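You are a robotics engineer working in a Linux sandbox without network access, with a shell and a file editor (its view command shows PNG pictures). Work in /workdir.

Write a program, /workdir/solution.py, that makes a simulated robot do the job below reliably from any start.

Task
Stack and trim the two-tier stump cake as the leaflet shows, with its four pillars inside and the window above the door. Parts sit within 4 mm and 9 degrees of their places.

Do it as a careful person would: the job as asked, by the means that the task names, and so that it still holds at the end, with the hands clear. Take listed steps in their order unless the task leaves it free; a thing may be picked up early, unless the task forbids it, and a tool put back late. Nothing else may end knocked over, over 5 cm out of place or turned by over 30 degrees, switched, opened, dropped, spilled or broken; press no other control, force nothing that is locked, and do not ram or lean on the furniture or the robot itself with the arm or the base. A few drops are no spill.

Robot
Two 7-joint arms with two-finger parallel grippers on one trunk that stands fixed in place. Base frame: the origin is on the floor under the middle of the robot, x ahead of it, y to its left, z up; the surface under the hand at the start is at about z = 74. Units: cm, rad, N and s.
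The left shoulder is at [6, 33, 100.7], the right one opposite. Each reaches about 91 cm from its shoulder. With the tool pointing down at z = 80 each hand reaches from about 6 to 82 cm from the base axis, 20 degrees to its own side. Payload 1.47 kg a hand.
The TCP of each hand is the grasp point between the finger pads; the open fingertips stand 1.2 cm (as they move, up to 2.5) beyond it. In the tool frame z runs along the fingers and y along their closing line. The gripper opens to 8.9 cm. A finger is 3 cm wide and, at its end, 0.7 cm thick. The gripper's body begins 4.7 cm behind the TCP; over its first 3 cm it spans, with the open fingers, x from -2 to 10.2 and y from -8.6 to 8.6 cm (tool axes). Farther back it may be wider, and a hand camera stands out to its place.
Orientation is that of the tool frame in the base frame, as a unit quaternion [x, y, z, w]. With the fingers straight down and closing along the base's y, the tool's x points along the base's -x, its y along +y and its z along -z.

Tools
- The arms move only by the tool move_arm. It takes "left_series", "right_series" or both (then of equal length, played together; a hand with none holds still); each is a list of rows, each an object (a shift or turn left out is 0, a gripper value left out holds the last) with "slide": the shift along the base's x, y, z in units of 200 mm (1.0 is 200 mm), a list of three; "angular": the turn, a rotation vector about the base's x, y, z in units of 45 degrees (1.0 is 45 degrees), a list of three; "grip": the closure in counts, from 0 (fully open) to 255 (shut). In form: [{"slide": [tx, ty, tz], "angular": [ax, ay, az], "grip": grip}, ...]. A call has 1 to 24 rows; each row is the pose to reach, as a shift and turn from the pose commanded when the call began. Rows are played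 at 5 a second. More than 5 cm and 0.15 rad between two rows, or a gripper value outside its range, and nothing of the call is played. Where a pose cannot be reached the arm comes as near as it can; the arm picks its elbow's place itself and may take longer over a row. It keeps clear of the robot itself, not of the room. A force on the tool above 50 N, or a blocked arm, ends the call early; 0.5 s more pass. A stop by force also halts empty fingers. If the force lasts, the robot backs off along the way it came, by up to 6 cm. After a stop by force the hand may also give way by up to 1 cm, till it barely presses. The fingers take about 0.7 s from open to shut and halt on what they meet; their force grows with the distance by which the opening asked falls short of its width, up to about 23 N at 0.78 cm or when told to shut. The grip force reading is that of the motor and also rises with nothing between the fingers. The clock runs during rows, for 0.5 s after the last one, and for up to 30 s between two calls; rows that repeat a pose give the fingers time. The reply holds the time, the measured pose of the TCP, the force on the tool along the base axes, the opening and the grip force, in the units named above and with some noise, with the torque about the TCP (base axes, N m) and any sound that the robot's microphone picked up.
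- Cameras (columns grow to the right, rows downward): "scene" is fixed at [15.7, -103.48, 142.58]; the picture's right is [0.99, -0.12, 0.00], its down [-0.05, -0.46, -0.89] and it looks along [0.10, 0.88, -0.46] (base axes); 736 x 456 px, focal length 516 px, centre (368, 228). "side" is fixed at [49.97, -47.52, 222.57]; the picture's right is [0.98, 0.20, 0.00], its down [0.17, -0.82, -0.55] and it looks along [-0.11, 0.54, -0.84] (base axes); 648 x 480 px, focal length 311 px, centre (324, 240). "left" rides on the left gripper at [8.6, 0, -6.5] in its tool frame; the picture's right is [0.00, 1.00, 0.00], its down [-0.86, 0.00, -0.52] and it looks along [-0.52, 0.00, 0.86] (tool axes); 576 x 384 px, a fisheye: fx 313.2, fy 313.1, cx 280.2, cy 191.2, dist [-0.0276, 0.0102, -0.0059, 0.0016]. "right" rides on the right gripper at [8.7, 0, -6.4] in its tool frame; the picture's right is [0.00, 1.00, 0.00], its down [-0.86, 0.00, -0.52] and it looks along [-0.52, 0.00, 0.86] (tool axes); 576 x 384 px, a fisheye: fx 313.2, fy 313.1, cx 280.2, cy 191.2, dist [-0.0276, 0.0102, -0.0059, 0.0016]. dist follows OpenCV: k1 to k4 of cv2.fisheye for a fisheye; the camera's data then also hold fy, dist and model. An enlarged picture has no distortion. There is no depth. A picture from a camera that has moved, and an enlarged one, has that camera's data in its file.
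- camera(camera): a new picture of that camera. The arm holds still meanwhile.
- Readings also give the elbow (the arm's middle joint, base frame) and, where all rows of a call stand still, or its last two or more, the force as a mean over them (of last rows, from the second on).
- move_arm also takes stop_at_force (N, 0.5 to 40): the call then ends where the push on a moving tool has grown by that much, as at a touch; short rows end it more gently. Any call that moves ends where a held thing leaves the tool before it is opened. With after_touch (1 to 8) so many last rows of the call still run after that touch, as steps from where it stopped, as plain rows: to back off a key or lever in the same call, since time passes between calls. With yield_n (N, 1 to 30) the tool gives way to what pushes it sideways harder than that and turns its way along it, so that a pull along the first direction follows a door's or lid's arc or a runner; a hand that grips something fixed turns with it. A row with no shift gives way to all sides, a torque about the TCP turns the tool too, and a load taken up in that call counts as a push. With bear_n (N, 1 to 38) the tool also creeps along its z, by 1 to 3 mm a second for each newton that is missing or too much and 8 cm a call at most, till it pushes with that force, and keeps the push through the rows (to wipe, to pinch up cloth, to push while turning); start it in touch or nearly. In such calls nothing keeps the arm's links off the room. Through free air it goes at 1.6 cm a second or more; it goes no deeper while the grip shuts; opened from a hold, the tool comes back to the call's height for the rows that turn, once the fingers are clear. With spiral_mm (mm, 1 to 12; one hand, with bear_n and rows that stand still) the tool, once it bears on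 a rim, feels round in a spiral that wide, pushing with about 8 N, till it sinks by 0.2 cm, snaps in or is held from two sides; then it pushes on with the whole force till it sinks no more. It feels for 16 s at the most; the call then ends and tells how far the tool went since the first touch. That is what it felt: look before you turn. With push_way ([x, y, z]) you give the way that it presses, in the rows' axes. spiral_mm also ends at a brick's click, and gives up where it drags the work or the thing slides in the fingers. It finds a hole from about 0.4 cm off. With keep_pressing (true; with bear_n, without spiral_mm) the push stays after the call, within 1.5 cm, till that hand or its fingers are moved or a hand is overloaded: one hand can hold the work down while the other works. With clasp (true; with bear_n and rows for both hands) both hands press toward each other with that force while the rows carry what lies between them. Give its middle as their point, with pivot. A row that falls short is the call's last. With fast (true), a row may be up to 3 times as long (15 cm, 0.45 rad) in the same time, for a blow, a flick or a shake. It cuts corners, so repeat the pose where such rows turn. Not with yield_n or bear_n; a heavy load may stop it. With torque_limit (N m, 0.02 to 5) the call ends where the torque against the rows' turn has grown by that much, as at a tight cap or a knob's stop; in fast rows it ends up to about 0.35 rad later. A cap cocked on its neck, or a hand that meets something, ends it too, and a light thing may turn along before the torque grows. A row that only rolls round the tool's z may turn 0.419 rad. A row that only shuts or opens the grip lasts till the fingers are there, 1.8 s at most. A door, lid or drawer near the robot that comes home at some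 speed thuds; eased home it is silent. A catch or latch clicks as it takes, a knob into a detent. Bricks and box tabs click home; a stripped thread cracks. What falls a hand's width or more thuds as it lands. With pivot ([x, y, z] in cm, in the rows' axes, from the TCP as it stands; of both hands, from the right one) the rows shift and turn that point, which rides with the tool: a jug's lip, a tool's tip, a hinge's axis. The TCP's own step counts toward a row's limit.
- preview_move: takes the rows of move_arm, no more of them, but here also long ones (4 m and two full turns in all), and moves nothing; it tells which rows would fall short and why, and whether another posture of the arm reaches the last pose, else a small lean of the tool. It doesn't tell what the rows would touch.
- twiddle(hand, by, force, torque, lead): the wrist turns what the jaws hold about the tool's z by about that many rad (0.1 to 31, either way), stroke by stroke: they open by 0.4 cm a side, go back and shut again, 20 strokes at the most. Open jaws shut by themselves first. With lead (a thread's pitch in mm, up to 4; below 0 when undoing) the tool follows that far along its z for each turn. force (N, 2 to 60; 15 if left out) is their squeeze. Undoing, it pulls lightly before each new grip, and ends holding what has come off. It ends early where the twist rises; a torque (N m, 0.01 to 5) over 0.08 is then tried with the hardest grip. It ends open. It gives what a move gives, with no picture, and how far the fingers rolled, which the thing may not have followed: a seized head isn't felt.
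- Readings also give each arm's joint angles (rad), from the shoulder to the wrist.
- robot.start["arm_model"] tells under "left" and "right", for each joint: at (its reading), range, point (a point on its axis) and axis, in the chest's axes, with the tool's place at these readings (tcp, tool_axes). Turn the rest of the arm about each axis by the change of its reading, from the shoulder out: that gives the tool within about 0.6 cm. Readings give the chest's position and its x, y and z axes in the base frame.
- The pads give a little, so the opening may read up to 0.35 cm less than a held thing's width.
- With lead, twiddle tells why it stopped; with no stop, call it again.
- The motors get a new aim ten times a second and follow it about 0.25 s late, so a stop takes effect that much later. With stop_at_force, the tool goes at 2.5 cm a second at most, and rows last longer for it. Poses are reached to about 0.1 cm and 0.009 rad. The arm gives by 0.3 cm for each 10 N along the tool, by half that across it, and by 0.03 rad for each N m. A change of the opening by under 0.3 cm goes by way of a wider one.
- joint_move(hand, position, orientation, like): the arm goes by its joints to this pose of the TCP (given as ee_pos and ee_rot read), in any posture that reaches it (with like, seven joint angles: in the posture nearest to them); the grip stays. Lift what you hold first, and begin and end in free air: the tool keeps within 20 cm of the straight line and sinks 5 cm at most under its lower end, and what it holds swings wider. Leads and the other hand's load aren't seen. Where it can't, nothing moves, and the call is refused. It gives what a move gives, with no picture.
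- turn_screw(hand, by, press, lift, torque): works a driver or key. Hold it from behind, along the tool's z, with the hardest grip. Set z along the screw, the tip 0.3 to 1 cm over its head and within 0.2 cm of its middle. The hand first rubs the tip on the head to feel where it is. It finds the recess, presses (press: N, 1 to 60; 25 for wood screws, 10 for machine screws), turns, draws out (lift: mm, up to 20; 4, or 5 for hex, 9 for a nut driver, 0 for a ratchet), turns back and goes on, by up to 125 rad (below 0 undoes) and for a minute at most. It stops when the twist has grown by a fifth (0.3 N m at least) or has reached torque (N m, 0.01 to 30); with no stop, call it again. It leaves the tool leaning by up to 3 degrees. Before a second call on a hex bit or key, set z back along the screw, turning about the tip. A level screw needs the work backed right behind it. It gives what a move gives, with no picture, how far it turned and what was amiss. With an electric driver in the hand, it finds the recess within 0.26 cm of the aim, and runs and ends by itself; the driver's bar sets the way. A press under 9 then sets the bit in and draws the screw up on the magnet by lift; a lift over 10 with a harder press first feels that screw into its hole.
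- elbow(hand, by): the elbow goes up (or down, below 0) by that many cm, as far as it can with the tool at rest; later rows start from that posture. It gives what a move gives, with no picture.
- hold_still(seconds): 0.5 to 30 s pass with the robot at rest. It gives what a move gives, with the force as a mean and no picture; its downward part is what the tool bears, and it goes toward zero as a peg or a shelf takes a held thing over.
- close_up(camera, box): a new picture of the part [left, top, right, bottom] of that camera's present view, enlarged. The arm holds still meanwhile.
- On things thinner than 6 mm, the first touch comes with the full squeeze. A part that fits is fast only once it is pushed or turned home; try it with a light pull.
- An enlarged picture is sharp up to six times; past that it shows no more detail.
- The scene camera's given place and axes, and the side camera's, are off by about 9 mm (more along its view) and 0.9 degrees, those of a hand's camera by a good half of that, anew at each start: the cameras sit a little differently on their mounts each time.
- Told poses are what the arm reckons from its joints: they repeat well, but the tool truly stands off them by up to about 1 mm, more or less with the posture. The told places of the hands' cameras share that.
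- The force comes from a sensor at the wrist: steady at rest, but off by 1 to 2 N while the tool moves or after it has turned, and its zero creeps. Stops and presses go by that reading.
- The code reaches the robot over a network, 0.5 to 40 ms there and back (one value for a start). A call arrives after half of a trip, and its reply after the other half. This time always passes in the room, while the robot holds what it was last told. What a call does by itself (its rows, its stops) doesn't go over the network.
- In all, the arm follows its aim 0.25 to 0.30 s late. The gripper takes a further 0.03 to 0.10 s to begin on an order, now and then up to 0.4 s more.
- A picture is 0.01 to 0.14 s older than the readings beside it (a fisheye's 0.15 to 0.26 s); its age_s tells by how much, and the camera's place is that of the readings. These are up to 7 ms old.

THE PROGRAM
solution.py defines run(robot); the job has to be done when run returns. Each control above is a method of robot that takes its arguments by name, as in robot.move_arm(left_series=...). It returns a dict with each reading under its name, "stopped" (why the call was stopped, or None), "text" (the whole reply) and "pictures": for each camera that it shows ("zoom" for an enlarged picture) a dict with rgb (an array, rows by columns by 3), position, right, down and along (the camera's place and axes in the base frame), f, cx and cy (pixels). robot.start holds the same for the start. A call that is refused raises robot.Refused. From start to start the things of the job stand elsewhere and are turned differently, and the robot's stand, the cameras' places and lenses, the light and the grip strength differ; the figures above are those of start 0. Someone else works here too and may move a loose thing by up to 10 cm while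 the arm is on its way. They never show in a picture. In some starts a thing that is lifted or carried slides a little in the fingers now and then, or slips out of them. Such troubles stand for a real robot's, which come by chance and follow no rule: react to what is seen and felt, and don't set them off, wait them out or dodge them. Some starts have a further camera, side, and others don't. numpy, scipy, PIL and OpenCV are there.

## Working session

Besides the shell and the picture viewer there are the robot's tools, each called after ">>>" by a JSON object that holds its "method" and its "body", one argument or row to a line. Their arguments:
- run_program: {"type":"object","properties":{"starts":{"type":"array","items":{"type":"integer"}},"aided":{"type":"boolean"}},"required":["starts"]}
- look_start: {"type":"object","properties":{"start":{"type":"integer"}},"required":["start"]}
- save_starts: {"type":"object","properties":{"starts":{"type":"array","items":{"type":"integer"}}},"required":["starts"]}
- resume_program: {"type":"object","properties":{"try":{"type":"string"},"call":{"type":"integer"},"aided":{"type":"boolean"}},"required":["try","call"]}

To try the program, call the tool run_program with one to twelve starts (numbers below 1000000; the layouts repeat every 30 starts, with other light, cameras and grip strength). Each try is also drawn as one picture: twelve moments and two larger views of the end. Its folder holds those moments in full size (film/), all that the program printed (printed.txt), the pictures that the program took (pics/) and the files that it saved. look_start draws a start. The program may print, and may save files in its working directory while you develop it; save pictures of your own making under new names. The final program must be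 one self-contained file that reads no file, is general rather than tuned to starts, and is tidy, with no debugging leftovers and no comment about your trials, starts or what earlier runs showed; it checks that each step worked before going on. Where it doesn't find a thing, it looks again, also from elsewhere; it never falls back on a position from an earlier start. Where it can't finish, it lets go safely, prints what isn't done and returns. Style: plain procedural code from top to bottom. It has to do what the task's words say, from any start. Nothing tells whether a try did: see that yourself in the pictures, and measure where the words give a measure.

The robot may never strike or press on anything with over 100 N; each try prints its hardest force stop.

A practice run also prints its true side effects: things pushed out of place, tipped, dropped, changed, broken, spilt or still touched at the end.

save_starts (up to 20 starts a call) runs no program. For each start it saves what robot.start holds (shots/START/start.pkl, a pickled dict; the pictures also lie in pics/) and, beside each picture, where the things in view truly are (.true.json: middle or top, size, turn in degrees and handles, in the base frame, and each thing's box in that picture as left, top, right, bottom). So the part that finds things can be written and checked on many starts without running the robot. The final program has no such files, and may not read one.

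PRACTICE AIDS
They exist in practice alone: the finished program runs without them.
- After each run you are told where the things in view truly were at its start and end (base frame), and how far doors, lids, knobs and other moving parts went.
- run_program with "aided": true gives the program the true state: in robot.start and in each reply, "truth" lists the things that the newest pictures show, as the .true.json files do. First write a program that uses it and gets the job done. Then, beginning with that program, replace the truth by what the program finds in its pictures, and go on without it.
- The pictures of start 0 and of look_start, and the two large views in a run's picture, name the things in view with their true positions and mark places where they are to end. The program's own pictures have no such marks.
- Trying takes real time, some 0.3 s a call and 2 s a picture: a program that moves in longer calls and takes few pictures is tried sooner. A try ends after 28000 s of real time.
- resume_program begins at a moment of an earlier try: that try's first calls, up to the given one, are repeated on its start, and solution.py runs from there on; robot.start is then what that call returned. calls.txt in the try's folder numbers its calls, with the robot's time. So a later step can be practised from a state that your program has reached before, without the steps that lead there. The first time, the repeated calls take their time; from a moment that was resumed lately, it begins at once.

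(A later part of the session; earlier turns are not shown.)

>>> {"method": "run_program", "body": {
  "starts": [225,240,241,242,243,244,245,246,247,248,249]
}}

```text
start 225: the program ran to its end; ended at 843 s after 527 calls; force stops 0; side effects: none; picture: runs/058_start225/film.png
truly, at the start (base frame, cm): large stump tier middle [46.4, 5.5, 79.1], turned -85.0 degrees; cake pillar middle [55.1, 45.1, 79.1], turned -98.0 degrees; cake pillar middle [54.5, 39.9, 79.1], turned -98.0 degrees; cake pillar middle [53.8, 34.8, 79.1], turned -98.0 degrees; cake pillar middle [53.1, 29.6, 79.1], turned -98.0 degrees; small stump tier middle [56.0, -18.9, 80.6], turned -83.0 degrees; beeswax candle middle [49.0, 41.1, 78.2], turned -98.0 degrees; beeswax candle middle [48.4, 37.1, 78.2], turned -98.0 degrees; beeswax candle middle [47.9, 33.1, 78.2], turned -98.0 degrees; marzipan toadstool middle [27.5, 27.1, 75.0], turned -149.0 degrees; marzipan toadstool middle [67.7, 39.1, 75.0], turned -18.0 degrees; marzipan shelf fungus middle [43.3, -19.5, 75.3], turned -164.0 degrees; marzipan shelf fungus middle [30.1, -17.9, 75.0], turned 111.0 degrees; marzipan shelf fungus middle [37.8, -33.8, 75.5], turned 145.0 degrees; marzipan fairy door middle [36.5, 37.7, 77.4], turned -51.0 degrees; pillar block middle [51.3, 37.7, 75.4], turned -98.0 degrees
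truly, at the end (base frame, cm): large stump tier middle [46.4, 5.5, 79.1], turned -85.0 degrees; cake pillar middle [50.3, 7.9, 79.8], turned -144.0 degrees; cake pillar middle [50.7, 3.7, 79.8], turned -132.0 degrees; cake pillar middle [46.1, 7.5, 79.8], turned -146.0 degrees; cake pillar middle [46.6, 3.4, 79.8], turned -157.0 degrees; small stump tier middle [48.5, 5.6, 87.0], turned -85.0 degrees; beeswax candle middle [47.1, 5.4, 92.4], turned -85.0 degrees; beeswax candle middle [48.6, 8.1, 92.4], turned 34.0 degrees; beeswax candle middle [49.1, 3.3, 92.4], turned -85.0 degrees; marzipan toadstool middle [41.1, -0.1, 85.1], turned 64.0 degrees; marzipan toadstool middle [40.4, 10.2, 85.1], turned 123.0 degrees; marzipan shelf fungus middle [40.2, -1.8, 81.0], turned -40.0 degrees; marzipan shelf fungus middle [39.1, 11.6, 80.4], turned -130.0 degrees; marzipan shelf fungus middle [43.5, -3.6, 78.2], turned -18.0 degrees; marzipan fairy door middle [37.0, 4.7, 77.8], turned -85.0 degrees; marble door board middle [37.6, 33.7, 74.4], turned -87.0 degrees
The cake is stacked and trimmed.

start 240: the program ran to its end; ended at 938 s after 569 calls; force stops 0; side effects: none; picture: runs/058_start240/film.png
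truly, at the start (base frame, cm): large stump tier middle [54.8, 4.3, 79.1], turned -176.0 degrees; cake pillar middle [68.6, 39.9, 79.1], turned -83.0 degrees; cake pillar middle [69.3, 34.7, 79.1], turned -83.0 degrees; cake pillar middle [69.9, 29.5, 79.1], turned -83.0 degrees; cake pillar middle [70.6, 24.4, 79.1], turned -83.0 degrees; small stump tier middle [66.3, -20.3, 80.6], turned -86.0 degrees; beeswax candle middle [63.7, 34.4, 78.2], turned -83.0 degrees; beeswax candle middle [64.2, 30.4, 78.2], turned -83.0 degrees; beeswax candle middle [64.7, 26.4, 78.2], turned -83.0 degrees; marzipan toadstool middle [67.6, 49.9, 75.0], turned 49.0 degrees; marzipan toadstool middle [49.7, 40.0, 75.0], turned 96.0 degrees; marzipan shelf fungus middle [62.4, -35.2, 74.7], turned 160.0 degrees; marzipan shelf fungus middle [52.6, -18.0, 75.5], turned -52.0 degrees; marzipan shelf fungus middle [42.4, -40.2, 74.7], turned -146.0 degrees; marzipan fairy door middle [51.0, 23.1, 77.0], turned 69.0 degrees; marble door board middle [48.2, 30.0, 74.4], turned -90.0 degrees
truly, at the end (base frame, cm): large stump tier middle [54.8, 4.3, 79.1], turned -176.0 degrees; cake pillar middle [57.3, 0.3, 79.8], turned -144.0 degrees; cake pillar middle [53.0, 0.0, 79.8], turned -70.0 degrees; cake pillar middle [56.9, 4.6, 79.8], turned -71.0 degrees; small stump tier middle [55.0, 2.3, 87.0], turned -176.0 degrees; beeswax candle middle [55.0, 3.7, 92.4], turned 37.0 degrees; beeswax candle middle [57.5, 2.1, 92.4], turned -10.0 degrees; beeswax candle middle [52.7, 1.7, 92.4], turned 109.0 degrees; marzipan toadstool middle [49.4, 9.7, 85.1], turned 95.0 degrees; marzipan toadstool middle [59.5, 10.2, 85.1], turned -164.0 degrees; marzipan shelf fungus middle [61.0, 11.5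, 80.4], turned 139.0 degrees; marzipan shelf fungus middle [47.6, 10.5, 81.0], turned -131.0 degrees; marzipan shelf fungus middle [45.8, 7.4, 78.2], turned -108.0 degrees; marzipan fairy door middle [54.1, 13.6, 77.8], turned -176.0 degrees
The cake is stacked and trimmed.

start 241: the program ran to its end; ended at 908 s after 538 calls; force stops 0; side effects: none; picture: runs/058_start241/film.png
truly, at the start (base frame, cm): large stump tier middle [46.5, -5.0, 79.1], turned -92.0 degrees; cake pillar middle [59.3, 31.3, 79.1], turned -88.0 degrees; cake pillar middle [59.5, 26.1, 79.1], turned -88.0 degrees; cake pillar middle [59.6, 20.9, 79.1], turned -88.0 degrees; cake pillar middle [59.7, 15.7, 79.1], turned -88.0 degrees; small stump tier middle [50.9, -36.1, 80.6], turned -88.0 degrees; beeswax candle middle [53.9, 26.3, 78.2], turned -88.0 degrees; beeswax candle middle [54.0, 22.3, 78.2], turned -88.0 degrees; beeswax candle middle [54.1, 18.3, 78.2], turned -88.0 degrees; marzipan toadstool middle [30.6, 14.4, 75.0], turned -157.0 degrees; marzipan toadstool middle [45.9, 37.7, 75.0], turned 122.0 degrees; marzipan shelf fungus middle [35.5, -32.6, 75.5], turned 176.0 degrees; marzipan shelf fungus middle [27.9, -41.0, 74.7], turned -78.0 degrees; marzipan shelf fungus middle [38.4, -51.8, 74.7], turned -147.0 degrees; marzipan fairy door middle [40.7, 29.1, 76.6], turned -159.0 degrees; marble door board middle [38.2, 20.0, 74.4], turned -90.0 degrees
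truly, at the end (base frame, cm): large stump tier middle [46.5, -5.0, 79.1], turned -92.0 degrees; cake pillar middle [50.7, -3.0, 79.8], turned -146.0 degrees; cake pillar middle [50.6, -7.2, 79.8], turned -92.0 degrees; cake pillar middle [46.5, -2.9, 79.8], turned -91.0 degrees; cake pillar middle [46.4, -7.1, 79.8], turned -75.0 degrees; small stump tier middle [48.6, -5.0, 87.0], turned -91.0 degrees; beeswax candle middle [47.3, -5.0, 92.4], turned 44.0 degrees; beeswax candle middle [49.1, -2.6, 92.4], turned 89.0 degrees; beeswax candle middle [48.9, -7.4, 92.4], turned -17.0 degrees; marzipan toadstool middle [40.6, -9.9, 85.1], turned -171.0 degrees; marzipan toadstool middle [41.1, 0.4, 85.1], turned 104.0 degrees; marzipan shelf fungus middle [39.5, -11.5, 81.0], turned -47.0 degrees; marzipan shelf fungus middle [40.0, 2.0, 80.4], turned -137.0 degrees; marzipan shelf fungus middle [42.5, -13.8, 78.2], turned -24.0 degrees; marzipan fairy door middle [37.2, -4.7, 77.8], turned -92.0 degrees; marble marzipan board middle [39.1, -32.4, 74.4], turned -91.0 degrees
The cake is stacked and trimmed.

start 242: the program ran to its end; ended at 923 s after 552 calls; force stops 0; side effects: none; picture: runs/058_start242/film.png
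truly, at the start (base frame, cm): large stump tier middle [59.9, 4.0, 79.1], turned -91.0 degrees; cake pillar middle [64.4, 40.1, 79.1], turned -93.0 degrees; cake pillar middle [64.2, 34.9, 79.1], turned -93.0 degrees; cake pillar middle [64.0, 29.7, 79.1], turned -93.0 degrees; cake pillar middle [63.7, 24.5, 79.1], turned -93.0 degrees; small stump tier middle [65.3, -22.1, 80.6], turned -69.0 degrees; beeswax candle middle [58.6, 35.5, 78.2], turned -93.0 degrees; beeswax candle middle [58.4, 31.5, 78.2], turned -93.0 degrees; beeswax candle middle [58.3, 27.6, 78.2], turned -93.0 degrees; marzipan toadstool middle [47.6, 29.7, 75.8], turned 166.0 degrees; marzipan toadstool middle [71.5, 33.8, 75.0], turned 11.0 degrees; marzipan shelf fungus middle [46.7, -37.0, 75.2], turned 96.0 degrees; marzipan shelf fungus middle [47.5, -29.6, 75.7], turned -110.0 degrees; marzipan shelf fungus middle [59.1, -36.5, 75.3], turned 47.0 degrees; marzipan fairy door middle [40.2, 13.2, 76.6], turned 60.0 degrees; marble marzipan board middle [52.2, -28.4, 74.4], turned -85.0 degrees
truly, at the end (base frame, cm): large stump tier middle [59.9, 3.9, 79.1], turned -91.0 degrees; cake pillar middle [64.0, 6.0, 79.8], turned 69.0 degrees; cake pillar middle [64.0, 1.8, 79.8], turned 63.0 degrees; cake pillar middle [59.9, 6.1, 79.8], turned 56.0 degrees; cake pillar middle [59.8, 1.9, 79.8], turned 46.0 degrees; small stump tier middle [61.9, 3.9, 87.0], turned -91.0 degrees; beeswax candle middle [60.5, 3.9, 92.4], turned 73.0 degrees; beeswax candle middle [62.3, 6.2, 92.4], turned 28.0 degrees; beeswax candle middle [62.3, 1.5, 92.4], turned -90.0 degrees; marzipan toadstool middle [54.4, 9.2, 85.1], turned 120.0 degrees; marzipan toadstool middle [54.2, -1.1, 85.1], turned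 89.0 degrees; marzipan shelf fungus middle [53.1, -2.7, 81.0], turned -46.0 degrees; marzipan shelf fungus middle [53.2, 10.7, 80.4], turned -136.0 degrees; marzipan shelf fungus middle [56.1, -4.8, 78.2], turned -23.0 degrees; marzipan fairy door middle [50.6, 4.1, 77.8], turned -91.0 degrees; marble door board middle [46.8, 33.8, 74.4], turned -70.0 degrees
The cake is stacked and trimmed.

start 243: the program ran to its end; ended at 1113 s after 611 calls; force stops 0; side effects: none; picture: runs/058_start243/film.png
truly, at the start (base frame, cm): large stump tier middle [52.7, -10.0, 79.1], turned -90.0 degrees; cake pillar middle [61.8, 27.5, 79.1], turned -84.0 degrees; cake pillar middle [62.4, 22.3, 79.1], turned -84.0 degrees; cake pillar middle [63.0, 17.2, 79.1], turned -84.0 degrees; cake pillar middle [63.6, 12.0, 79.1], turned -84.0 degrees; small stump tier middle [61.5, -38.9, 80.6], turned -97.0 degrees; beeswax candle middle [56.8, 22.1, 78.2], turned -84.0 degrees; beeswax candle middle [57.2, 18.1, 78.2], turned -84.0 degrees; beeswax candle middle [57.7, 14.1, 78.2], turned -84.0 degrees; marzipan toadstool middle [63.1, 6.1, 75.0], turned 100.0 degrees; marzipan toadstool middle [43.8, 24.6, 75.5], turned 91.0 degrees; marzipan shelf fungus middle [33.6, -28.1, 74.7], turned -105.0 degrees; marzipan shelf fungus middle [44.4, -28.3, 75.5], turned 168.0 degrees; marzipan shelf fungus middle [46.9, -58.8, 74.7], turned -165.0 degrees; marzipan fairy door middle [38.5, 21.7, 77.4], turned 26.0 degrees; marble marzipan board middle [42.2, -38.5, 74.4], turned -90.0 degrees
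truly, at the end (base frame, cm): large stump tier middle [52.7, -10.0, 79.1], turned -90.0 degrees; cake pillar middle [56.8, -7.9, 79.8], turned -14.0 degrees; cake pillar middle [56.8, -12.0, 79.8], turned -6.0 degrees; cake pillar middle [52.5, -7.9, 79.8], turned -166.0 degrees; cake pillar middle [52.6, -12.1, 79.8], turned -1.0 degrees; small stump tier middle [54.6, -10.1, 87.0], turned -89.0 degrees; beeswax candle middle [53.2, -10.1, 92.4], turned 7.0 degrees; beeswax candle middle [55.0, -7.7, 92.4], turned 46.0 degrees; beeswax candle middle [55.1, -12.5, 92.4], turned -30.0 degrees; marzipan toadstool middle [47.0, -15.0, 85.1], turned 64.0 degrees; marzipan toadstool middle [47.1, -4.8, 85.1], turned 137.0 degrees; marzipan shelf fungus middle [45.9, -3.3, 80.4], turned -135.0 degrees; marzipan shelf fungus middle [46.0, -16.8, 81.0], turned -45.0 degrees; marzipan shelf fungus middle [49.1, -18.8, 78.2], turned -22.0 degrees; marzipan fairy door middle [43.4, -10.0, 77.8], turned -90.0 degrees; marble marzipan board middle [42.2, -38.5, 74.4], turned -90.0 degrees
The cake is stacked and trimmed.

start 244: the program ran to its end; ended at 832 s after 515 calls; force stops 0; side effects: none; picture: runs/058_start244/film.png
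truly, at the start (base frame, cm): large stump tier middle [52.0, -0.1, 79.1], turned -89.0 degrees; cake pillar middle [63.2, 40.9, 79.1], turned -88.0 degrees; cake pillar middle [63.4, 35.7, 79.1], turned -88.0 degrees; cake pillar middle [63.6, 30.5, 79.1], turned -88.0 degrees; cake pillar middle [63.8, 25.3, 79.1], turned -88.0 degrees; small stump tier middle [61.6, -31.9, 80.6], turned -111.0 degrees; beeswax candle middle [57.8, 35.9, 78.2], turned -88.0 degrees; beeswax candle middle [57.9, 31.9, 78.2], turned -88.0 degrees; beeswax candle middle [58.1, 27.9, 78.2], turned -88.0 degrees; marzipan toadstool middle [35.6, 28.8, 75.0], turned 47.0 degrees; marzipan toadstool middle [49.1, 18.5, 75.0], turned 178.0 degrees; marzipan shelf fungus middle [33.0, -9.4, 74.7], turned 39.0 degrees; marzipan shelf fungus middle [58.1, -17.7, 74.7], turned -90.0 degrees; marzipan shelf fungus middle [47.9, -45.7, 74.7], turned 179.0 degrees; marzipan fairy door middle [47.7, 37.7, 76.6], turned -144.0 degrees; marble door board middle [43.8, 27.5, 74.4], turned -115.0 degrees
truly, at the end (base frame, cm): large stump tier middle [52.0, -0.1, 79.1], turned -89.0 degrees; cake pillar middle [56.1, 2.1, 79.8], turned -150.0 degrees; cake pillar middle [56.2, -2.0, 79.8], turned -105.0 degrees; cake pillar middle [51.8, 2.1, 79.8], turned -70.0 degrees; cake pillar middle [52.0, -2.2, 79.8], turned -178.0 degrees; small stump tier middle [54.0, 0.0, 87.0], turned -89.0 degrees; beeswax candle middle [52.7, 0.0, 92.4], turned -90.0 degrees; beeswax candle middle [54.5, 2.4, 92.4], turned -150.0 degrees; beeswax candle middle [54.6, -2.4, 92.4], turned -120.0 degrees; marzipan toadstool middle [46.5, 5.1, 85.1], turned 124.0 degrees; marzipan toadstool middle [46.4, -5.2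, 85.1], turned 150.0 degrees; marzipan shelf fungus middle [45.2, 6.5, 80.4], turned -134.0 degrees; marzipan shelf fungus middle [45.4, -6.9, 81.0], turned -44.0 degrees; marzipan shelf fungus middle [48.5, -8.9, 78.2], turned -22.0 degrees; marzipan fairy door middle [42.7, -0.3, 77.8], turned -89.0 degrees; marble marzipan board middle [42.2, -28.5, 74.4], turned -90.0 degrees
The cake is stacked and trimmed.

start 245: the program ran to its end; ended at 791 s after 495 calls; force stops 0; side effects: none; picture: runs/058_start245/film.png
truly, at the start (base frame, cm): large stump tier middle [52.5, 11.1, 79.1], turned -92.0 degrees; cake pillar middle [63.8, 45.7, 79.1], turned -96.0 degrees; cake pillar middle [63.3, 40.5, 79.1], turned -96.0 degrees; cake pillar middle [62.8, 35.3, 79.1], turned -96.0 degrees; cake pillar middle [62.3, 30.2, 79.1], turned -96.0 degrees; small stump tier middle [60.8, -17.6, 80.6], turned -96.0 degrees; beeswax candle middle [57.8, 41.5, 78.2], turned -96.0 degrees; beeswax candle middle [57.4, 37.5, 78.2], turned -96.0 degrees; beeswax candle middle [57.0, 33.5, 78.2], turned -96.0 degrees; marzipan toadstool middle [47.7, 55.4, 75.0], turned -46.0 degrees; marzipan toadstool middle [44.4, 36.1, 75.8], turned -17.0 degrees; marzipan shelf fungus middle [35.5, -6.8, 75.1], turned 100.0 degrees; marzipan shelf fungus middle [34.6, -21.2, 75.2], turned 177.0 degrees; marzipan shelf fungus middle [61.6, -29.9, 74.7], turned -78.0 degrees; marzipan fairy door middle [37.9, 42.5, 75.9], turned 37.0 degrees; marble marzipan board middle [41.4, -18.1, 74.4], turned -93.0 degrees
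truly, at the end (base frame, cm): large stump tier middle [52.5, 11.1, 79.1], turned -92.0 degrees; cake pillar middle [56.7, 13.0, 79.8], turned -129.0 degrees; cake pillar middle [56.5, 8.9, 79.8], turned 166.0 degrees; cake pillar middle [52.4, 13.2, 79.8], turned -117.0 degrees; cake pillar middle [52.3, 9.1, 79.8], turned -144.0 degrees; small stump tier middle [54.5, 11.0, 87.0], turned -91.0 degrees; beeswax candle middle [53.1, 11.1, 92.4], turned -121.0 degrees; beeswax candle middle [55.0, 13.3, 92.4], turned -136.0 degrees; beeswax candle middle [54.9, 8.5, 92.4], turned 118.0 degrees; marzipan toadstool middle [46.6, 6.2, 85.1], turned 104.0 degrees; marzipan toadstool middle [47.2, 16.5, 85.1], turned -3.0 degrees; marzipan shelf fungus middle [45.5, 4.6, 81.0], turned -47.0 degrees; marzipan shelf fungus middle [46.0, 18.0, 80.4], turned -137.0 degrees; marzipan shelf fungus middle [48.6, 2.4, 78.2], turned -24.0 degrees; marzipan fairy door middle [43.2, 11.3, 77.8], turned -92.0 degrees; marble door board middle [43.0, 33.2, 74.4], turned -108.0 degrees
The cake is stacked and trimmed.

start 246: the program ran to its end; ended at 862 s after 535 calls; force stops 0; side effects: none; picture: runs/058_start246/film.png
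truly, at the start (base frame, cm): large stump tier middle [58.5, -3.9, 79.1], turned -90.0 degrees; cake pillar middle [65.5, 31.8, 79.1], turned -86.0 degrees; cake pillar middle [65.9, 26.6, 79.1], turned -86.0 degrees; cake pillar middle [66.3, 21.4, 79.1], turned -86.0 degrees; cake pillar middle [66.7, 16.3, 79.1], turned -86.0 degrees; small stump tier middle [59.6, -26.2, 80.6], turned -87.0 degrees; beeswax candle middle [60.3, 26.6, 78.2], turned -86.0 degrees; beeswax candle middle [60.6, 22.6, 78.2], turned -86.0 degrees; beeswax candle middle [60.9, 18.7, 78.2], turned -86.0 degrees; marzipan toadstool middle [46.9, 38.6, 75.0], turned -97.0 degrees; marzipan toadstool middle [38.9, 7.3, 75.0], turned 170.0 degrees; marzipan shelf fungus middle [39.0, -5.6, 74.7], turned -28.0 degrees; marzipan shelf fungus middle [39.8, -17.4, 74.7], turned -117.0 degrees; marzipan shelf fungus middle [51.0, -47.1, 75.5], turned -33.0 degrees; marzipan fairy door middle [45.4, 14.4, 76.6], turned 19.0 degrees; marble door board middle [48.2, 20.0, 74.4], turned -90.0 degrees
truly, at the end (base frame, cm): large stump tier middle [58.5, -3.9, 79.1], turned -90.0 degrees; cake pillar middle [62.6, -1.9, 79.8], turned 176.0 degrees; cake pillar middle [62.6, -6.1, 79.8], turned -93.0 degrees; cake pillar middle [58.4, -1.9, 79.8], turned -45.0 degrees; cake pillar middle [58.4, -6.0, 79.8], turned -176.0 degrees; small stump tier middle [60.6, -4.0, 87.0], turned -91.0 degrees; beeswax candle middle [59.2, -4.0, 92.4], turned -151.0 degrees; beeswax candle middle [61.0, -1.7, 92.4], turned -165.0 degrees; beeswax candle middle [61.0, -6.5, 92.4], turned -119.0 degrees; marzipan toadstool middle [52.9, 1.3, 85.1], turned 76.0 degrees; marzipan toadstool middle [52.8, -9.0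, 85.1], turned 134.0 degrees; marzipan shelf fungus middle [51.8, -10.7, 81.0], turned -45.0 degrees; marzipan shelf fungus middle [51.8, 2.9, 80.4], turned -135.0 degrees; marzipan shelf fungus middle [54.9, -12.7, 78.2], turned -23.0 degrees; marzipan fairy door middle [49.2, -4.0, 77.8], turned -90.0 degrees; marble marzipan board middle [46.6, -36.3, 74.4], turned -87.0 degrees
The cake is stacked and trimmed.

start 247: the program ran to its end; ended at 873 s after 553 calls; force stops 0; side effects: none; picture: runs/058_start247/film.png
truly, at the start (base frame, cm): large stump tier middle [51.8, 3.6, 79.1], turned -90.0 degrees; cake pillar middle [60.9, 38.8, 79.1], turned -93.0 degrees; cake pillar middle [60.6, 33.6, 79.1], turned -93.0 degrees; cake pillar middle [60.4, 28.4, 79.1], turned -93.0 degrees; cake pillar middle [60.1, 23.2, 79.1], turned -93.0 degrees; small stump tier middle [58.0, -26.0, 80.6], turned -66.0 degrees; beeswax candle middle [55.1, 34.3, 78.2], turned -93.0 degrees; beeswax candle middle [54.9, 30.3, 78.2], turned -93.0 degrees; beeswax candle middle [54.6, 26.3, 78.2], turned -93.0 degrees; marzipan toadstool middle [34.4, 17.7, 75.0], turned 164.0 degrees; marzipan toadstool middle [41.4, 20.7, 75.0], turned 105.0 degrees; marzipan shelf fungus middle [33.9, -36.5, 74.7], turned 41.0 degrees; marzipan shelf fungus middle [39.5, -25.2, 75.5], turned 74.0 degrees; marzipan shelf fungus middle [33.7, -13.2, 74.7], turned 89.0 degrees; marzipan fairy door middle [56.5, 48.5, 76.6], turned -69.0 degrees; marble marzipan board middle [44.5, -25.4, 74.4], turned -96.0 degrees
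truly, at the end (base frame, cm): large stump tier middle [51.8, 3.6, 79.1], turned -90.0 degrees; cake pillar middle [55.9, 5.6, 79.8], turned -38.0 degrees; cake pillar middle [55.9, 1.4, 79.8], turned -64.0 degrees; cake pillar middle [51.8, 5.7, 79.8], turned -139.0 degrees; cake pillar middle [51.7, 1.6, 79.8], turned -98.0 degrees; small stump tier middle [53.9, 3.6, 87.0], turned -91.0 degrees; beeswax candle middle [52.5, 3.6, 92.4], turned -61.0 degrees; beeswax candle middle [54.3, 6.0, 92.4], turned -121.0 degrees; beeswax candle middle [54.3, 1.2, 92.4], turned 164.0 degrees; marzipan toadstool middle [46.1, -1.3, 85.1], turned 90.0 degrees; marzipan toadstool middle [46.4, 8.9, 85.1], turned 0.0 degrees; marzipan shelf fungus middle [45.1, 10.4, 80.4], turned -135.0 degrees; marzipan shelf fungus middle [45.1, -3.1, 81.0], turned -45.0 degrees; marzipan shelf fungus middle [48.1, -5.1, 78.2], turned -23.0 degrees; marzipan fairy door middle [42.5, 3.6, 77.8], turned -90.0 degrees; marble door board middle [43.2, 30.0, 74.4], turned -90.0 degrees
The cake is stacked and trimmed.

start 248: the program ran to its end; ended at 830 s after 507 calls; force stops 0; side effects: none; picture: runs/058_start248/film.png
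truly, at the start (base frame, cm): large stump tier middle [58.9, 6.7, 79.1], turned -91.0 degrees; cake pillar middle [67.3, 42.2, 79.1], turned -86.0 degrees; cake pillar middle [67.6, 37.0, 79.1], turned -86.0 degrees; cake pillar middle [67.9, 31.8, 79.1], turned -86.0 degrees; cake pillar middle [68.2, 26.6, 79.1], turned -86.0 degrees; small stump tier middle [63.2, -20.4, 80.6], turned -98.0 degrees; beeswax candle middle [62.0, 37.0, 78.2], turned -86.0 degrees; beeswax candle middle [62.2, 33.0, 78.2], turned -86.0 degrees; beeswax candle middle [62.5, 29.0, 78.2], turned -86.0 degrees; marzipan toadstool middle [48.6, 26.7, 75.8], turned -120.0 degrees; marzipan toadstool middle [40.7, 27.2, 75.3], turned -129.0 degrees; marzipan shelf fungus middle [39.1, -25.9, 74.7], turned -29.0 degrees; marzipan shelf fungus middle [43.2, -12.0, 75.5], turned 173.0 degrees; marzipan shelf fungus middle [50.2, -34.4, 75.5], turned -140.0 degrees; marzipan fairy door middle [45.3, 41.3, 76.6], turned 80.0 degrees; marble door board middle [48.6, 28.9, 74.4], turned -109.0 degrees
truly, at the end (base frame, cm): large stump tier middle [58.9, 6.7, 79.1], turned -91.0 degrees; cake pillar middle [63.0, 8.8, 79.8], turned -129.0 degrees; cake pillar middle [63.0, 4.6, 79.8], turned 165.0 degrees; cake pillar middle [58.8, 8.7, 79.8], turned -71.0 degrees; cake pillar middle [58.8, 4.7, 79.8], turned -75.0 degrees; small stump tier middle [60.9, 6.7, 87.0], turned -90.0 degrees; beeswax candle middle [59.6, 6.7, 92.4], turned -120.0 degrees; beeswax candle middle [61.4, 9.1, 92.4], turned -135.0 degrees; beeswax candle middle [61.4, 4.2, 92.4], turned 119.0 degrees; marzipan toadstool middle [53.5, 12.1, 85.1], turned 30.0 degrees; marzipan toadstool middle [53.1, 1.8, 85.1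], turned 57.0 degrees; marzipan shelf fungus middle [52.3, 13.6, 80.4], turned -136.0 degrees; marzipan shelf fungus middle [52.1, 0.1, 81.0], turned -46.0 degrees; marzipan shelf fungus middle [55.1, -2.0, 78.2], turned -24.0 degrees; marzipan fairy door middle [49.6, 6.9, 77.8], turned -92.0 degrees
The cake is stacked and trimmed.

start 249: the program ran to its end; ended at 917 s after 543 calls; force stops 0; side effects: none; picture: runs/058_start249/film.png
truly, at the start (base frame, cm): large stump tier middle [59.0, 9.8, 79.1], turned -96.0 degrees; cake pillar middle [63.5, 50.7, 79.1], turned -86.0 degrees; cake pillar middle [63.9, 45.5, 79.1], turned -86.0 degrees; cake pillar middle [64.2, 40.4, 79.1], turned -86.0 degrees; cake pillar middle [64.6, 35.2, 79.1], turned -86.0 degrees; small stump tier middle [60.0, -20.3, 80.6], turned -72.0 degrees; beeswax candle middle [58.3, 45.5, 78.2], turned -86.0 degrees; beeswax candle middle [58.5, 41.6, 78.2], turned -86.0 degrees; beeswax candle middle [58.8, 37.6, 78.2], turned -86.0 degrees; marzipan toadstool middle [70.3, 27.4, 75.0], turned 94.0 degrees; marzipan toadstool middle [75.0, 43.0, 75.0], turned -108.0 degrees; marzipan shelf fungus middle [46.1, -38.3, 74.7], turned -41.0 degrees; marzipan shelf fungus middle [38.8, 4.9, 74.7], turned -88.0 degrees; marzipan shelf fungus middle [57.3, -37.0, 74.7], turned 178.0 degrees; marzipan fairy door middle [39.7, 15.9, 76.6], turned -176.0 degrees; marble marzipan board middle [47.2, -18.5, 74.4], turned -90.0 degrees
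truly, at the end (base frame, cm): large stump tier middle [59.0, 9.8, 79.1], turned -96.0 degrees; cake pillar middle [63.3, 11.4, 79.8], turned -120.0 degrees; cake pillar middle [62.8, 7.3, 79.8], turned -11.0 degrees; cake pillar middle [59.1, 12.0, 79.8], turned -83.0 degrees; cake pillar middle [58.6, 7.8, 79.8], turned 168.0 degrees; small stump tier middle [60.9, 9.7, 87.0], turned -97.0 degrees; beeswax candle middle [59.5, 9.9, 92.4], turned -97.0 degrees; beeswax candle middle [61.7, 12.0, 92.4], turned 7.0 degrees; beeswax candle middle [61.0, 7.3, 92.4], turned 99.0 degrees; marzipan toadstool middle [52.7, 5.4, 85.1], turned 67.0 degrees; marzipan toadstool middle [54.0, 15.6, 85.1], turned 112.0 degrees; marzipan shelf fungus middle [51.6, 3.7, 81.0], turned -51.0 degrees; marzipan shelf fungus middle [52.9, 17.2, 80.4], turned -141.0 degrees; marzipan shelf fungus middle [54.5, 1.4, 78.2], turned -28.0 degrees; marzipan fairy door middle [49.7, 10.8, 77.8], turned -95.0 degrees; marble door board middle [48.2, 35.0, 74.4], turned -90.0 degrees
The cake is stacked and trimmed.
```

```bash
cd /workdir && cat > dev/e058.txt <<'E'
225|46.4 5.5 -85|P 50.3 7.9 79.8 50.7 3.7 79.8 46.1 7.5 79.8 46.6 3.4 79.8|T 48.5 5.6 87 -85|C 47.1 5.4 92.4 48.6 8.1 92.4 49.1 3.3 92.4|M 41.1 -.1 85.1 40.4 10.2 85.1|F 40.2 -1.8 81 -40 39.1 11.6 80.4 -130 43.5 -3.6 78.2 -18|D 37 4.7 77.8 -85
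240|54.8 4.3 -176|P 57.3 .3 79.8 53 0 79.8 56.9 4.6 79.8|T 55 2.3 87 -176|C 55 3.7 92.4 57.5 2.1 92.4 52.7 1.7 92.4|M 49.4 9.7 85.1 59.5 10.2 85.1|F 61 11.5 80.4 139 47.6 10.5 81 -131 45.8 7.4 78.2 -108|D 54.1 13.6 77.8 -176
241|46.5 -5 -92|P 50.7 -3 79.8 50.6 -7.2 79.8 46.5 -2.9 79.8 46.4 -7.1 79.8|T 48.6 -5 87 -91|C 47.3 -5 92.4 49.1 -2.6 92.4 48.9 -7.4 92.4|M 40.6 -9.9 85.1 41.1 .4 85.1|F 39.5 -11.5 81 -47 40 2 80.4 -137 42.5 -13.8 78.2 -24|D 37.2 -4.7 77.8 -92
242|59.9 3.9 -91|P 64 6 79.8 64 1.8 79.8 59.9 6.1 79.8 59.8 1.9 79.8|T 61.9 3.9 87 -91|C 60.5 3.9 92.4 62.3 6.2 92.4 62.3 1.5 92.4|M 54.4 9.2 85.1 54.2 -1.1 85.1|F 53.1 -2.7 81 -46 53.2 10.7 80.4 -136 56.1 -4.8 78.2 -23|D 50.6 4.1 77.8 -91
243|52.7 -10 -90|P 56.8 -7.9 79.8 56.8 -12 79.8 52.5 -7.9 79.8 52.6 -12.1 79.8|T 54.6 -10.1 87 -89|C 53.2 -10.1 92.4 55 -7.7 92.4 55.1 -12.5 92.4|M 47 -15 85.1 47.1 -4.8 85.1|F 45.9 -3.3 80.4 -135 46 -16.8 81 -45 49.1 -18.8 78.2 -22|D 43.4 -10 77.8 -90
244|52 -.1 -89|P 56.1 2.1 79.8 56.2 -2 79.8 51.8 2.1 79.8 52 -2.2 79.8|T 54 0 87 -89|C 52.7 0 92.4 54.5 2.4 92.4 54.6 -2.4 92.4|M 46.5 5.1 85.1 46.4 -5.2 85.1|F 45.2 6.5 80.4 -134 45.4 -6.9 81 -44 48.5 -8.9 78.2 -22|D 42.7 -.3 77.8 -89
245|52.5 11.1 -92|P 56.7 13 79.8 56.5 8.9 79.8 52.4 13.2 79.8 52.3 9.1 79.8|T 54.5 11 87 -91|C 53.1 11.1 92.4 55 13.3 92.4 54.9 8.5 92.4|M 46.6 6.2 85.1 47.2 16.5 85.1|F 45.5 4.6 81 -47 46 18 80.4 -137 48.6 2.4 78.2 -24|D 43.2 11.3 77.8 -92
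246|58.5 -3.9 -90|P 62.6 -1.9 79.8 62.6 -6.1 79.8 58.4 -1.9 79.8 58.4 -6 79.8|T 60.6 -4 87 -91|C 59.2 -4 92.4 61 -1.7 92.4 61 -6.5 92.4|M 52.9 1.3 85.1 52.8 -9 85.1|F 51.8 -10.7 81 -45 51.8 2.9 80.4 -135 54.9 -12.7 78.2 -23|D 49.2 -4 77.8 -90
247|51.8 3.6 -90|P 55.9 5.6 79.8 55.9 1.4 79.8 51.8 5.7 79.8 51.7 1.6 79.8|T 53.9 3.6 87 -91|C 52.5 3.6 92.4 54.3 6 92.4 54.3 1.2 92.4|M 46.1 -1.3 85.1 46.4 8.9 85.1|F 45.1 10.4 80.4 -135 45.1 -3.1 81 -45 48.1 -5.1 78.2 -23|D 42.5 3.6 77.8 -90
248|58.9 6.7 -91|P 63 8.8 79.8 63 4.6 79.8 58.8 8.7 79.8 58.8 4.7 79.8|T 60.9 6.7 87 -90|C 59.6 6.7 92.4 61.4 9.1 92.4 61.4 4.2 92.4|M 53.5 12.1 85.1 53.1 1.8 85.1|F 52.3 13.6 80.4 -136 52.1 .1 81 -46 55.1 -2 78.2 -24|D 49.6 6.9 77.8 -92
249|59 9.8 -96|P 63.3 11.4 79.8 62.8 7.3 79.8 59.1 12 79.8 58.6 7.8 79.8|T 60.9 9.7 87 -97|C 59.5 9.9 92.4 61.7 12 92.4 61 7.3 92.4|M 52.7 5.4 85.1 54 15.6 85.1|F 51.6 3.7 81 -51 52.9 17.2 80.4 -141 54.5 1.4 78.2 -28|D 49.7 10.8 77.8 -95
E
cd dev && python3 meas.py e058.txt; cd ..; cat dev/pv.py; ls runs/058_start240/pics | sed -n 1,200p | tr '\n' ' ' | cut -c1-1500
```

```text
225 14 P 0.12 T 0.13 C 0.18 M 0.12 F 0.13 D 0.04 yaw 1.0
240 13 P 0.13 T 0.06 C 0.16 M 0.12 F 0.13 D 0.09 yaw 0.5
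241 14 P 0.09 T 0.12 C 0.20 M 0.10 F 0.18 D 0.10 yaw 1.0
242 14 P 0.12 T 0.04 C 0.07 M 0.13 F 0.19 D 0.10 yaw 0.5
243 14 P 0.11 T 0.14 C 0.14 M 0.09 F 0.17 D 0.10 yaw 1.0
244 14 P 0.14 T 0.07 C 0.16 M 0.14 F 0.10 D 0.10 yaw 1.0
245 14 P 0.10 T 0.03 C 0.14 M 0.10 F 0.12 D 0.16 yaw 1.0
246 14 P 0.11 T 0.14 C 0.22 M 0.09 F 0.16 D 0.14 yaw 1.0
247 14 P 0.11 T 0.10 C 0.10 M 0.15 F 0.16 D 0.10 yaw 1.0
248 14 P 0.11 T 0.04 C 0.15 M 0.10 F 0.16 D 0.10 yaw 1.0
249 14 P 0.12 T 0.14 C 0.20 M 0.10 F 0.21 D 0.05 yaw 1.0
# pv.py RUN A B [cols] [px] : montage of the raw pictures of a run
import sys,glob,os,cv2,numpy as np
run=sorted(glob.glob('/workdir/runs/%s*'%sys.argv[1]))[0]; a,b=int(sys.argv[2]),int(sys.argv[3]); cols=int(sys.argv[4]) if len(sys.argv)>4 else 7; px=int(sys.argv[5]) if len(sys.argv)>5 else 180
F=sorted((int(os.path.basename(f).split('_')[0]),f) for f in glob.glob(run+'/pics/*.png')); ims=[]
for n,f in F:
    if a<=n<=b:
        im=cv2.resize(cv2.imread(f),(px,px),interpolation=cv2.INTER_AREA); cv2.putText(im,str(n),(2,14),0,.5,(0,255,255),1); ims.append(im)
while len(ims)%cols: ims.append(ims[0]*0)
cv2.imwrite('/workdir/pics/m1.png',np.vstack([np.hstack(ims[i:i+cols]) for i in range(0,len(ims),cols)]))
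000_left.json 000_left.png 000_right.json 000_right.png 000_scene.json 000_scene.png 000_side.json 000_side.png 005_zoom.json 005_zoom.png 009_zoom.json 009_zoom.png 013_zoom.json 013_zoom.png 017_zoom.json 017_zoom.png 020_zoom.json 020_zoom.png 024_zoom.json 024_zoom.png 034_zoom.json 034_zoom.png 037_zoom.json 037_zoom.png 041_zoom.json 041_zoom.png 046_zoom.json 046_zoom.png 049_zoom.json 049_zoom.png 053_zoom.json 053_zoom.png 057_left.json 057_left.png 061_left.json 061_left.png 064_left.json 064_left.png 072_right.json 072_right.png 075_right.json 075_right.png 079_right.json 079_right.png 088_zoom.json 088_zoom.png 100_zoom.json 100_zoom.png 102_zoom.json 102_zoom.png 113_zoom.json 113_zoom.png 117_zoom.json 117_zoom.png 128_zoom.json 128_zoom.png 131_zoom.json 131_zoom.png 141_zoom.json 141_zoom.png 147_zoom.json 147_zoom.png 158_zoom.json 158_zoom.png 160_zoom.json 160_zoom.png 171_zoom.json 171_zoom.png 177_zoom.json 177_zoom.png 188_zoom.json 188_zoom.png 191_zoom.json 191_zoom.png 201_zoom.json 201_zoom.png 209_zoom.json 209_zoom.png 212_zoom.json 212_zoom.png 216_zoom.json 216_zoom.png 232_zoom.json 232_zoom.png 235_zoom.json 235_zoom.png 244_zoom.json 244_zoom.png 252_zoom.json 252_zoom.png 255_zoom.json 255_zoom.png 260_zoom.json 260_zoom.png 269_zoom.json 269_zoom.png 273_zoom.json 273_zoom.png 281_zoom.json 281_zoom.png 290_zoom.json 290_zoom.png 293_zoom.json 293_zoom.png 297_zoom.json 297_zoom.png 307_zoom.json 307_zoom.png 310_zoom.json 310_zoom.png 316_z
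```

View /workdir/runs/058_start240/film.png

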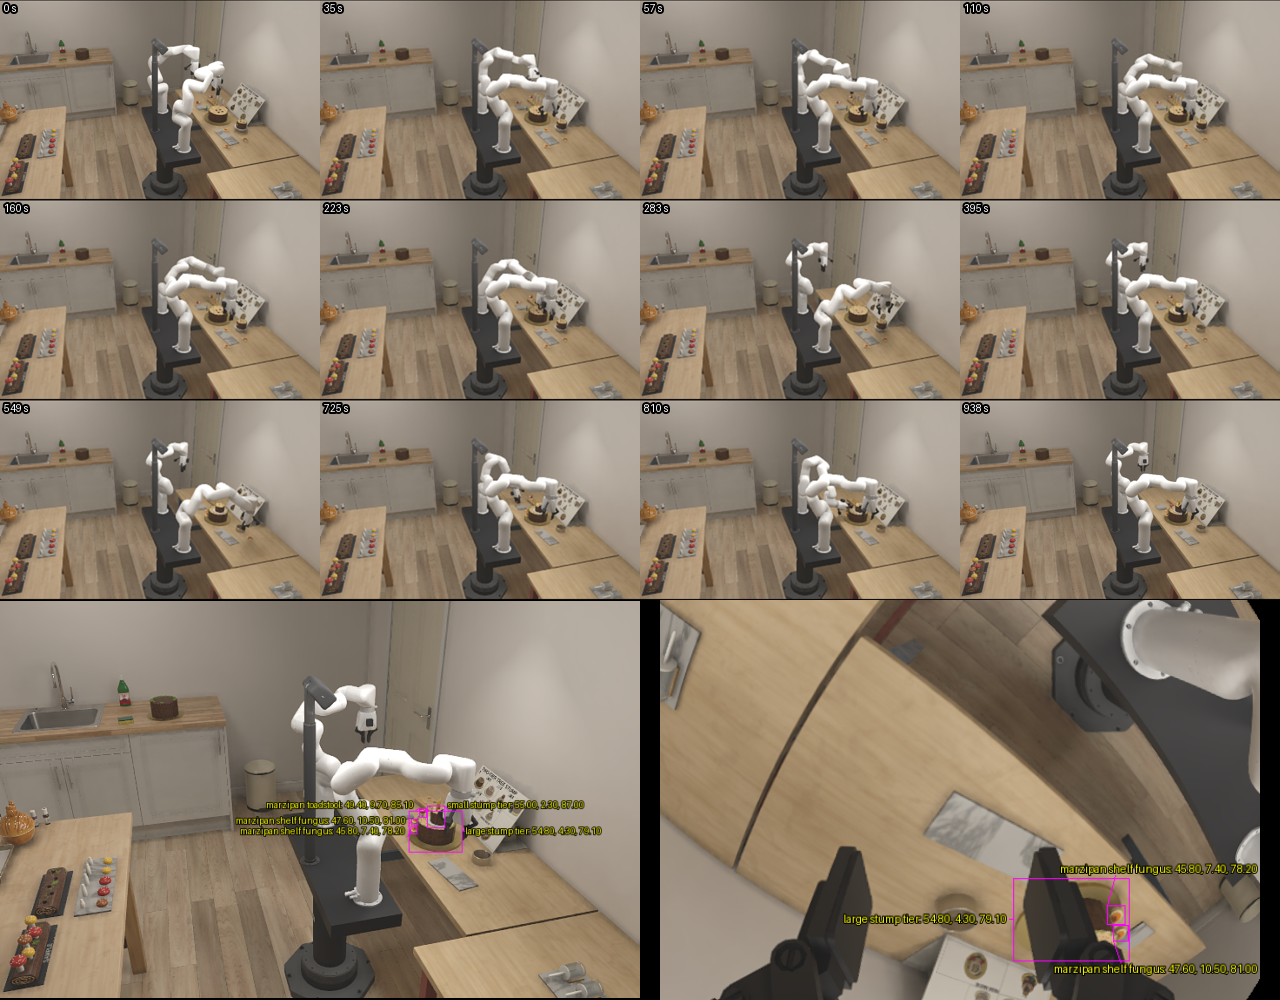

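```bash
cd /workdir && python3 dev/pv.py 058_start240 170 236 5 220
```

```text
(no output)
```

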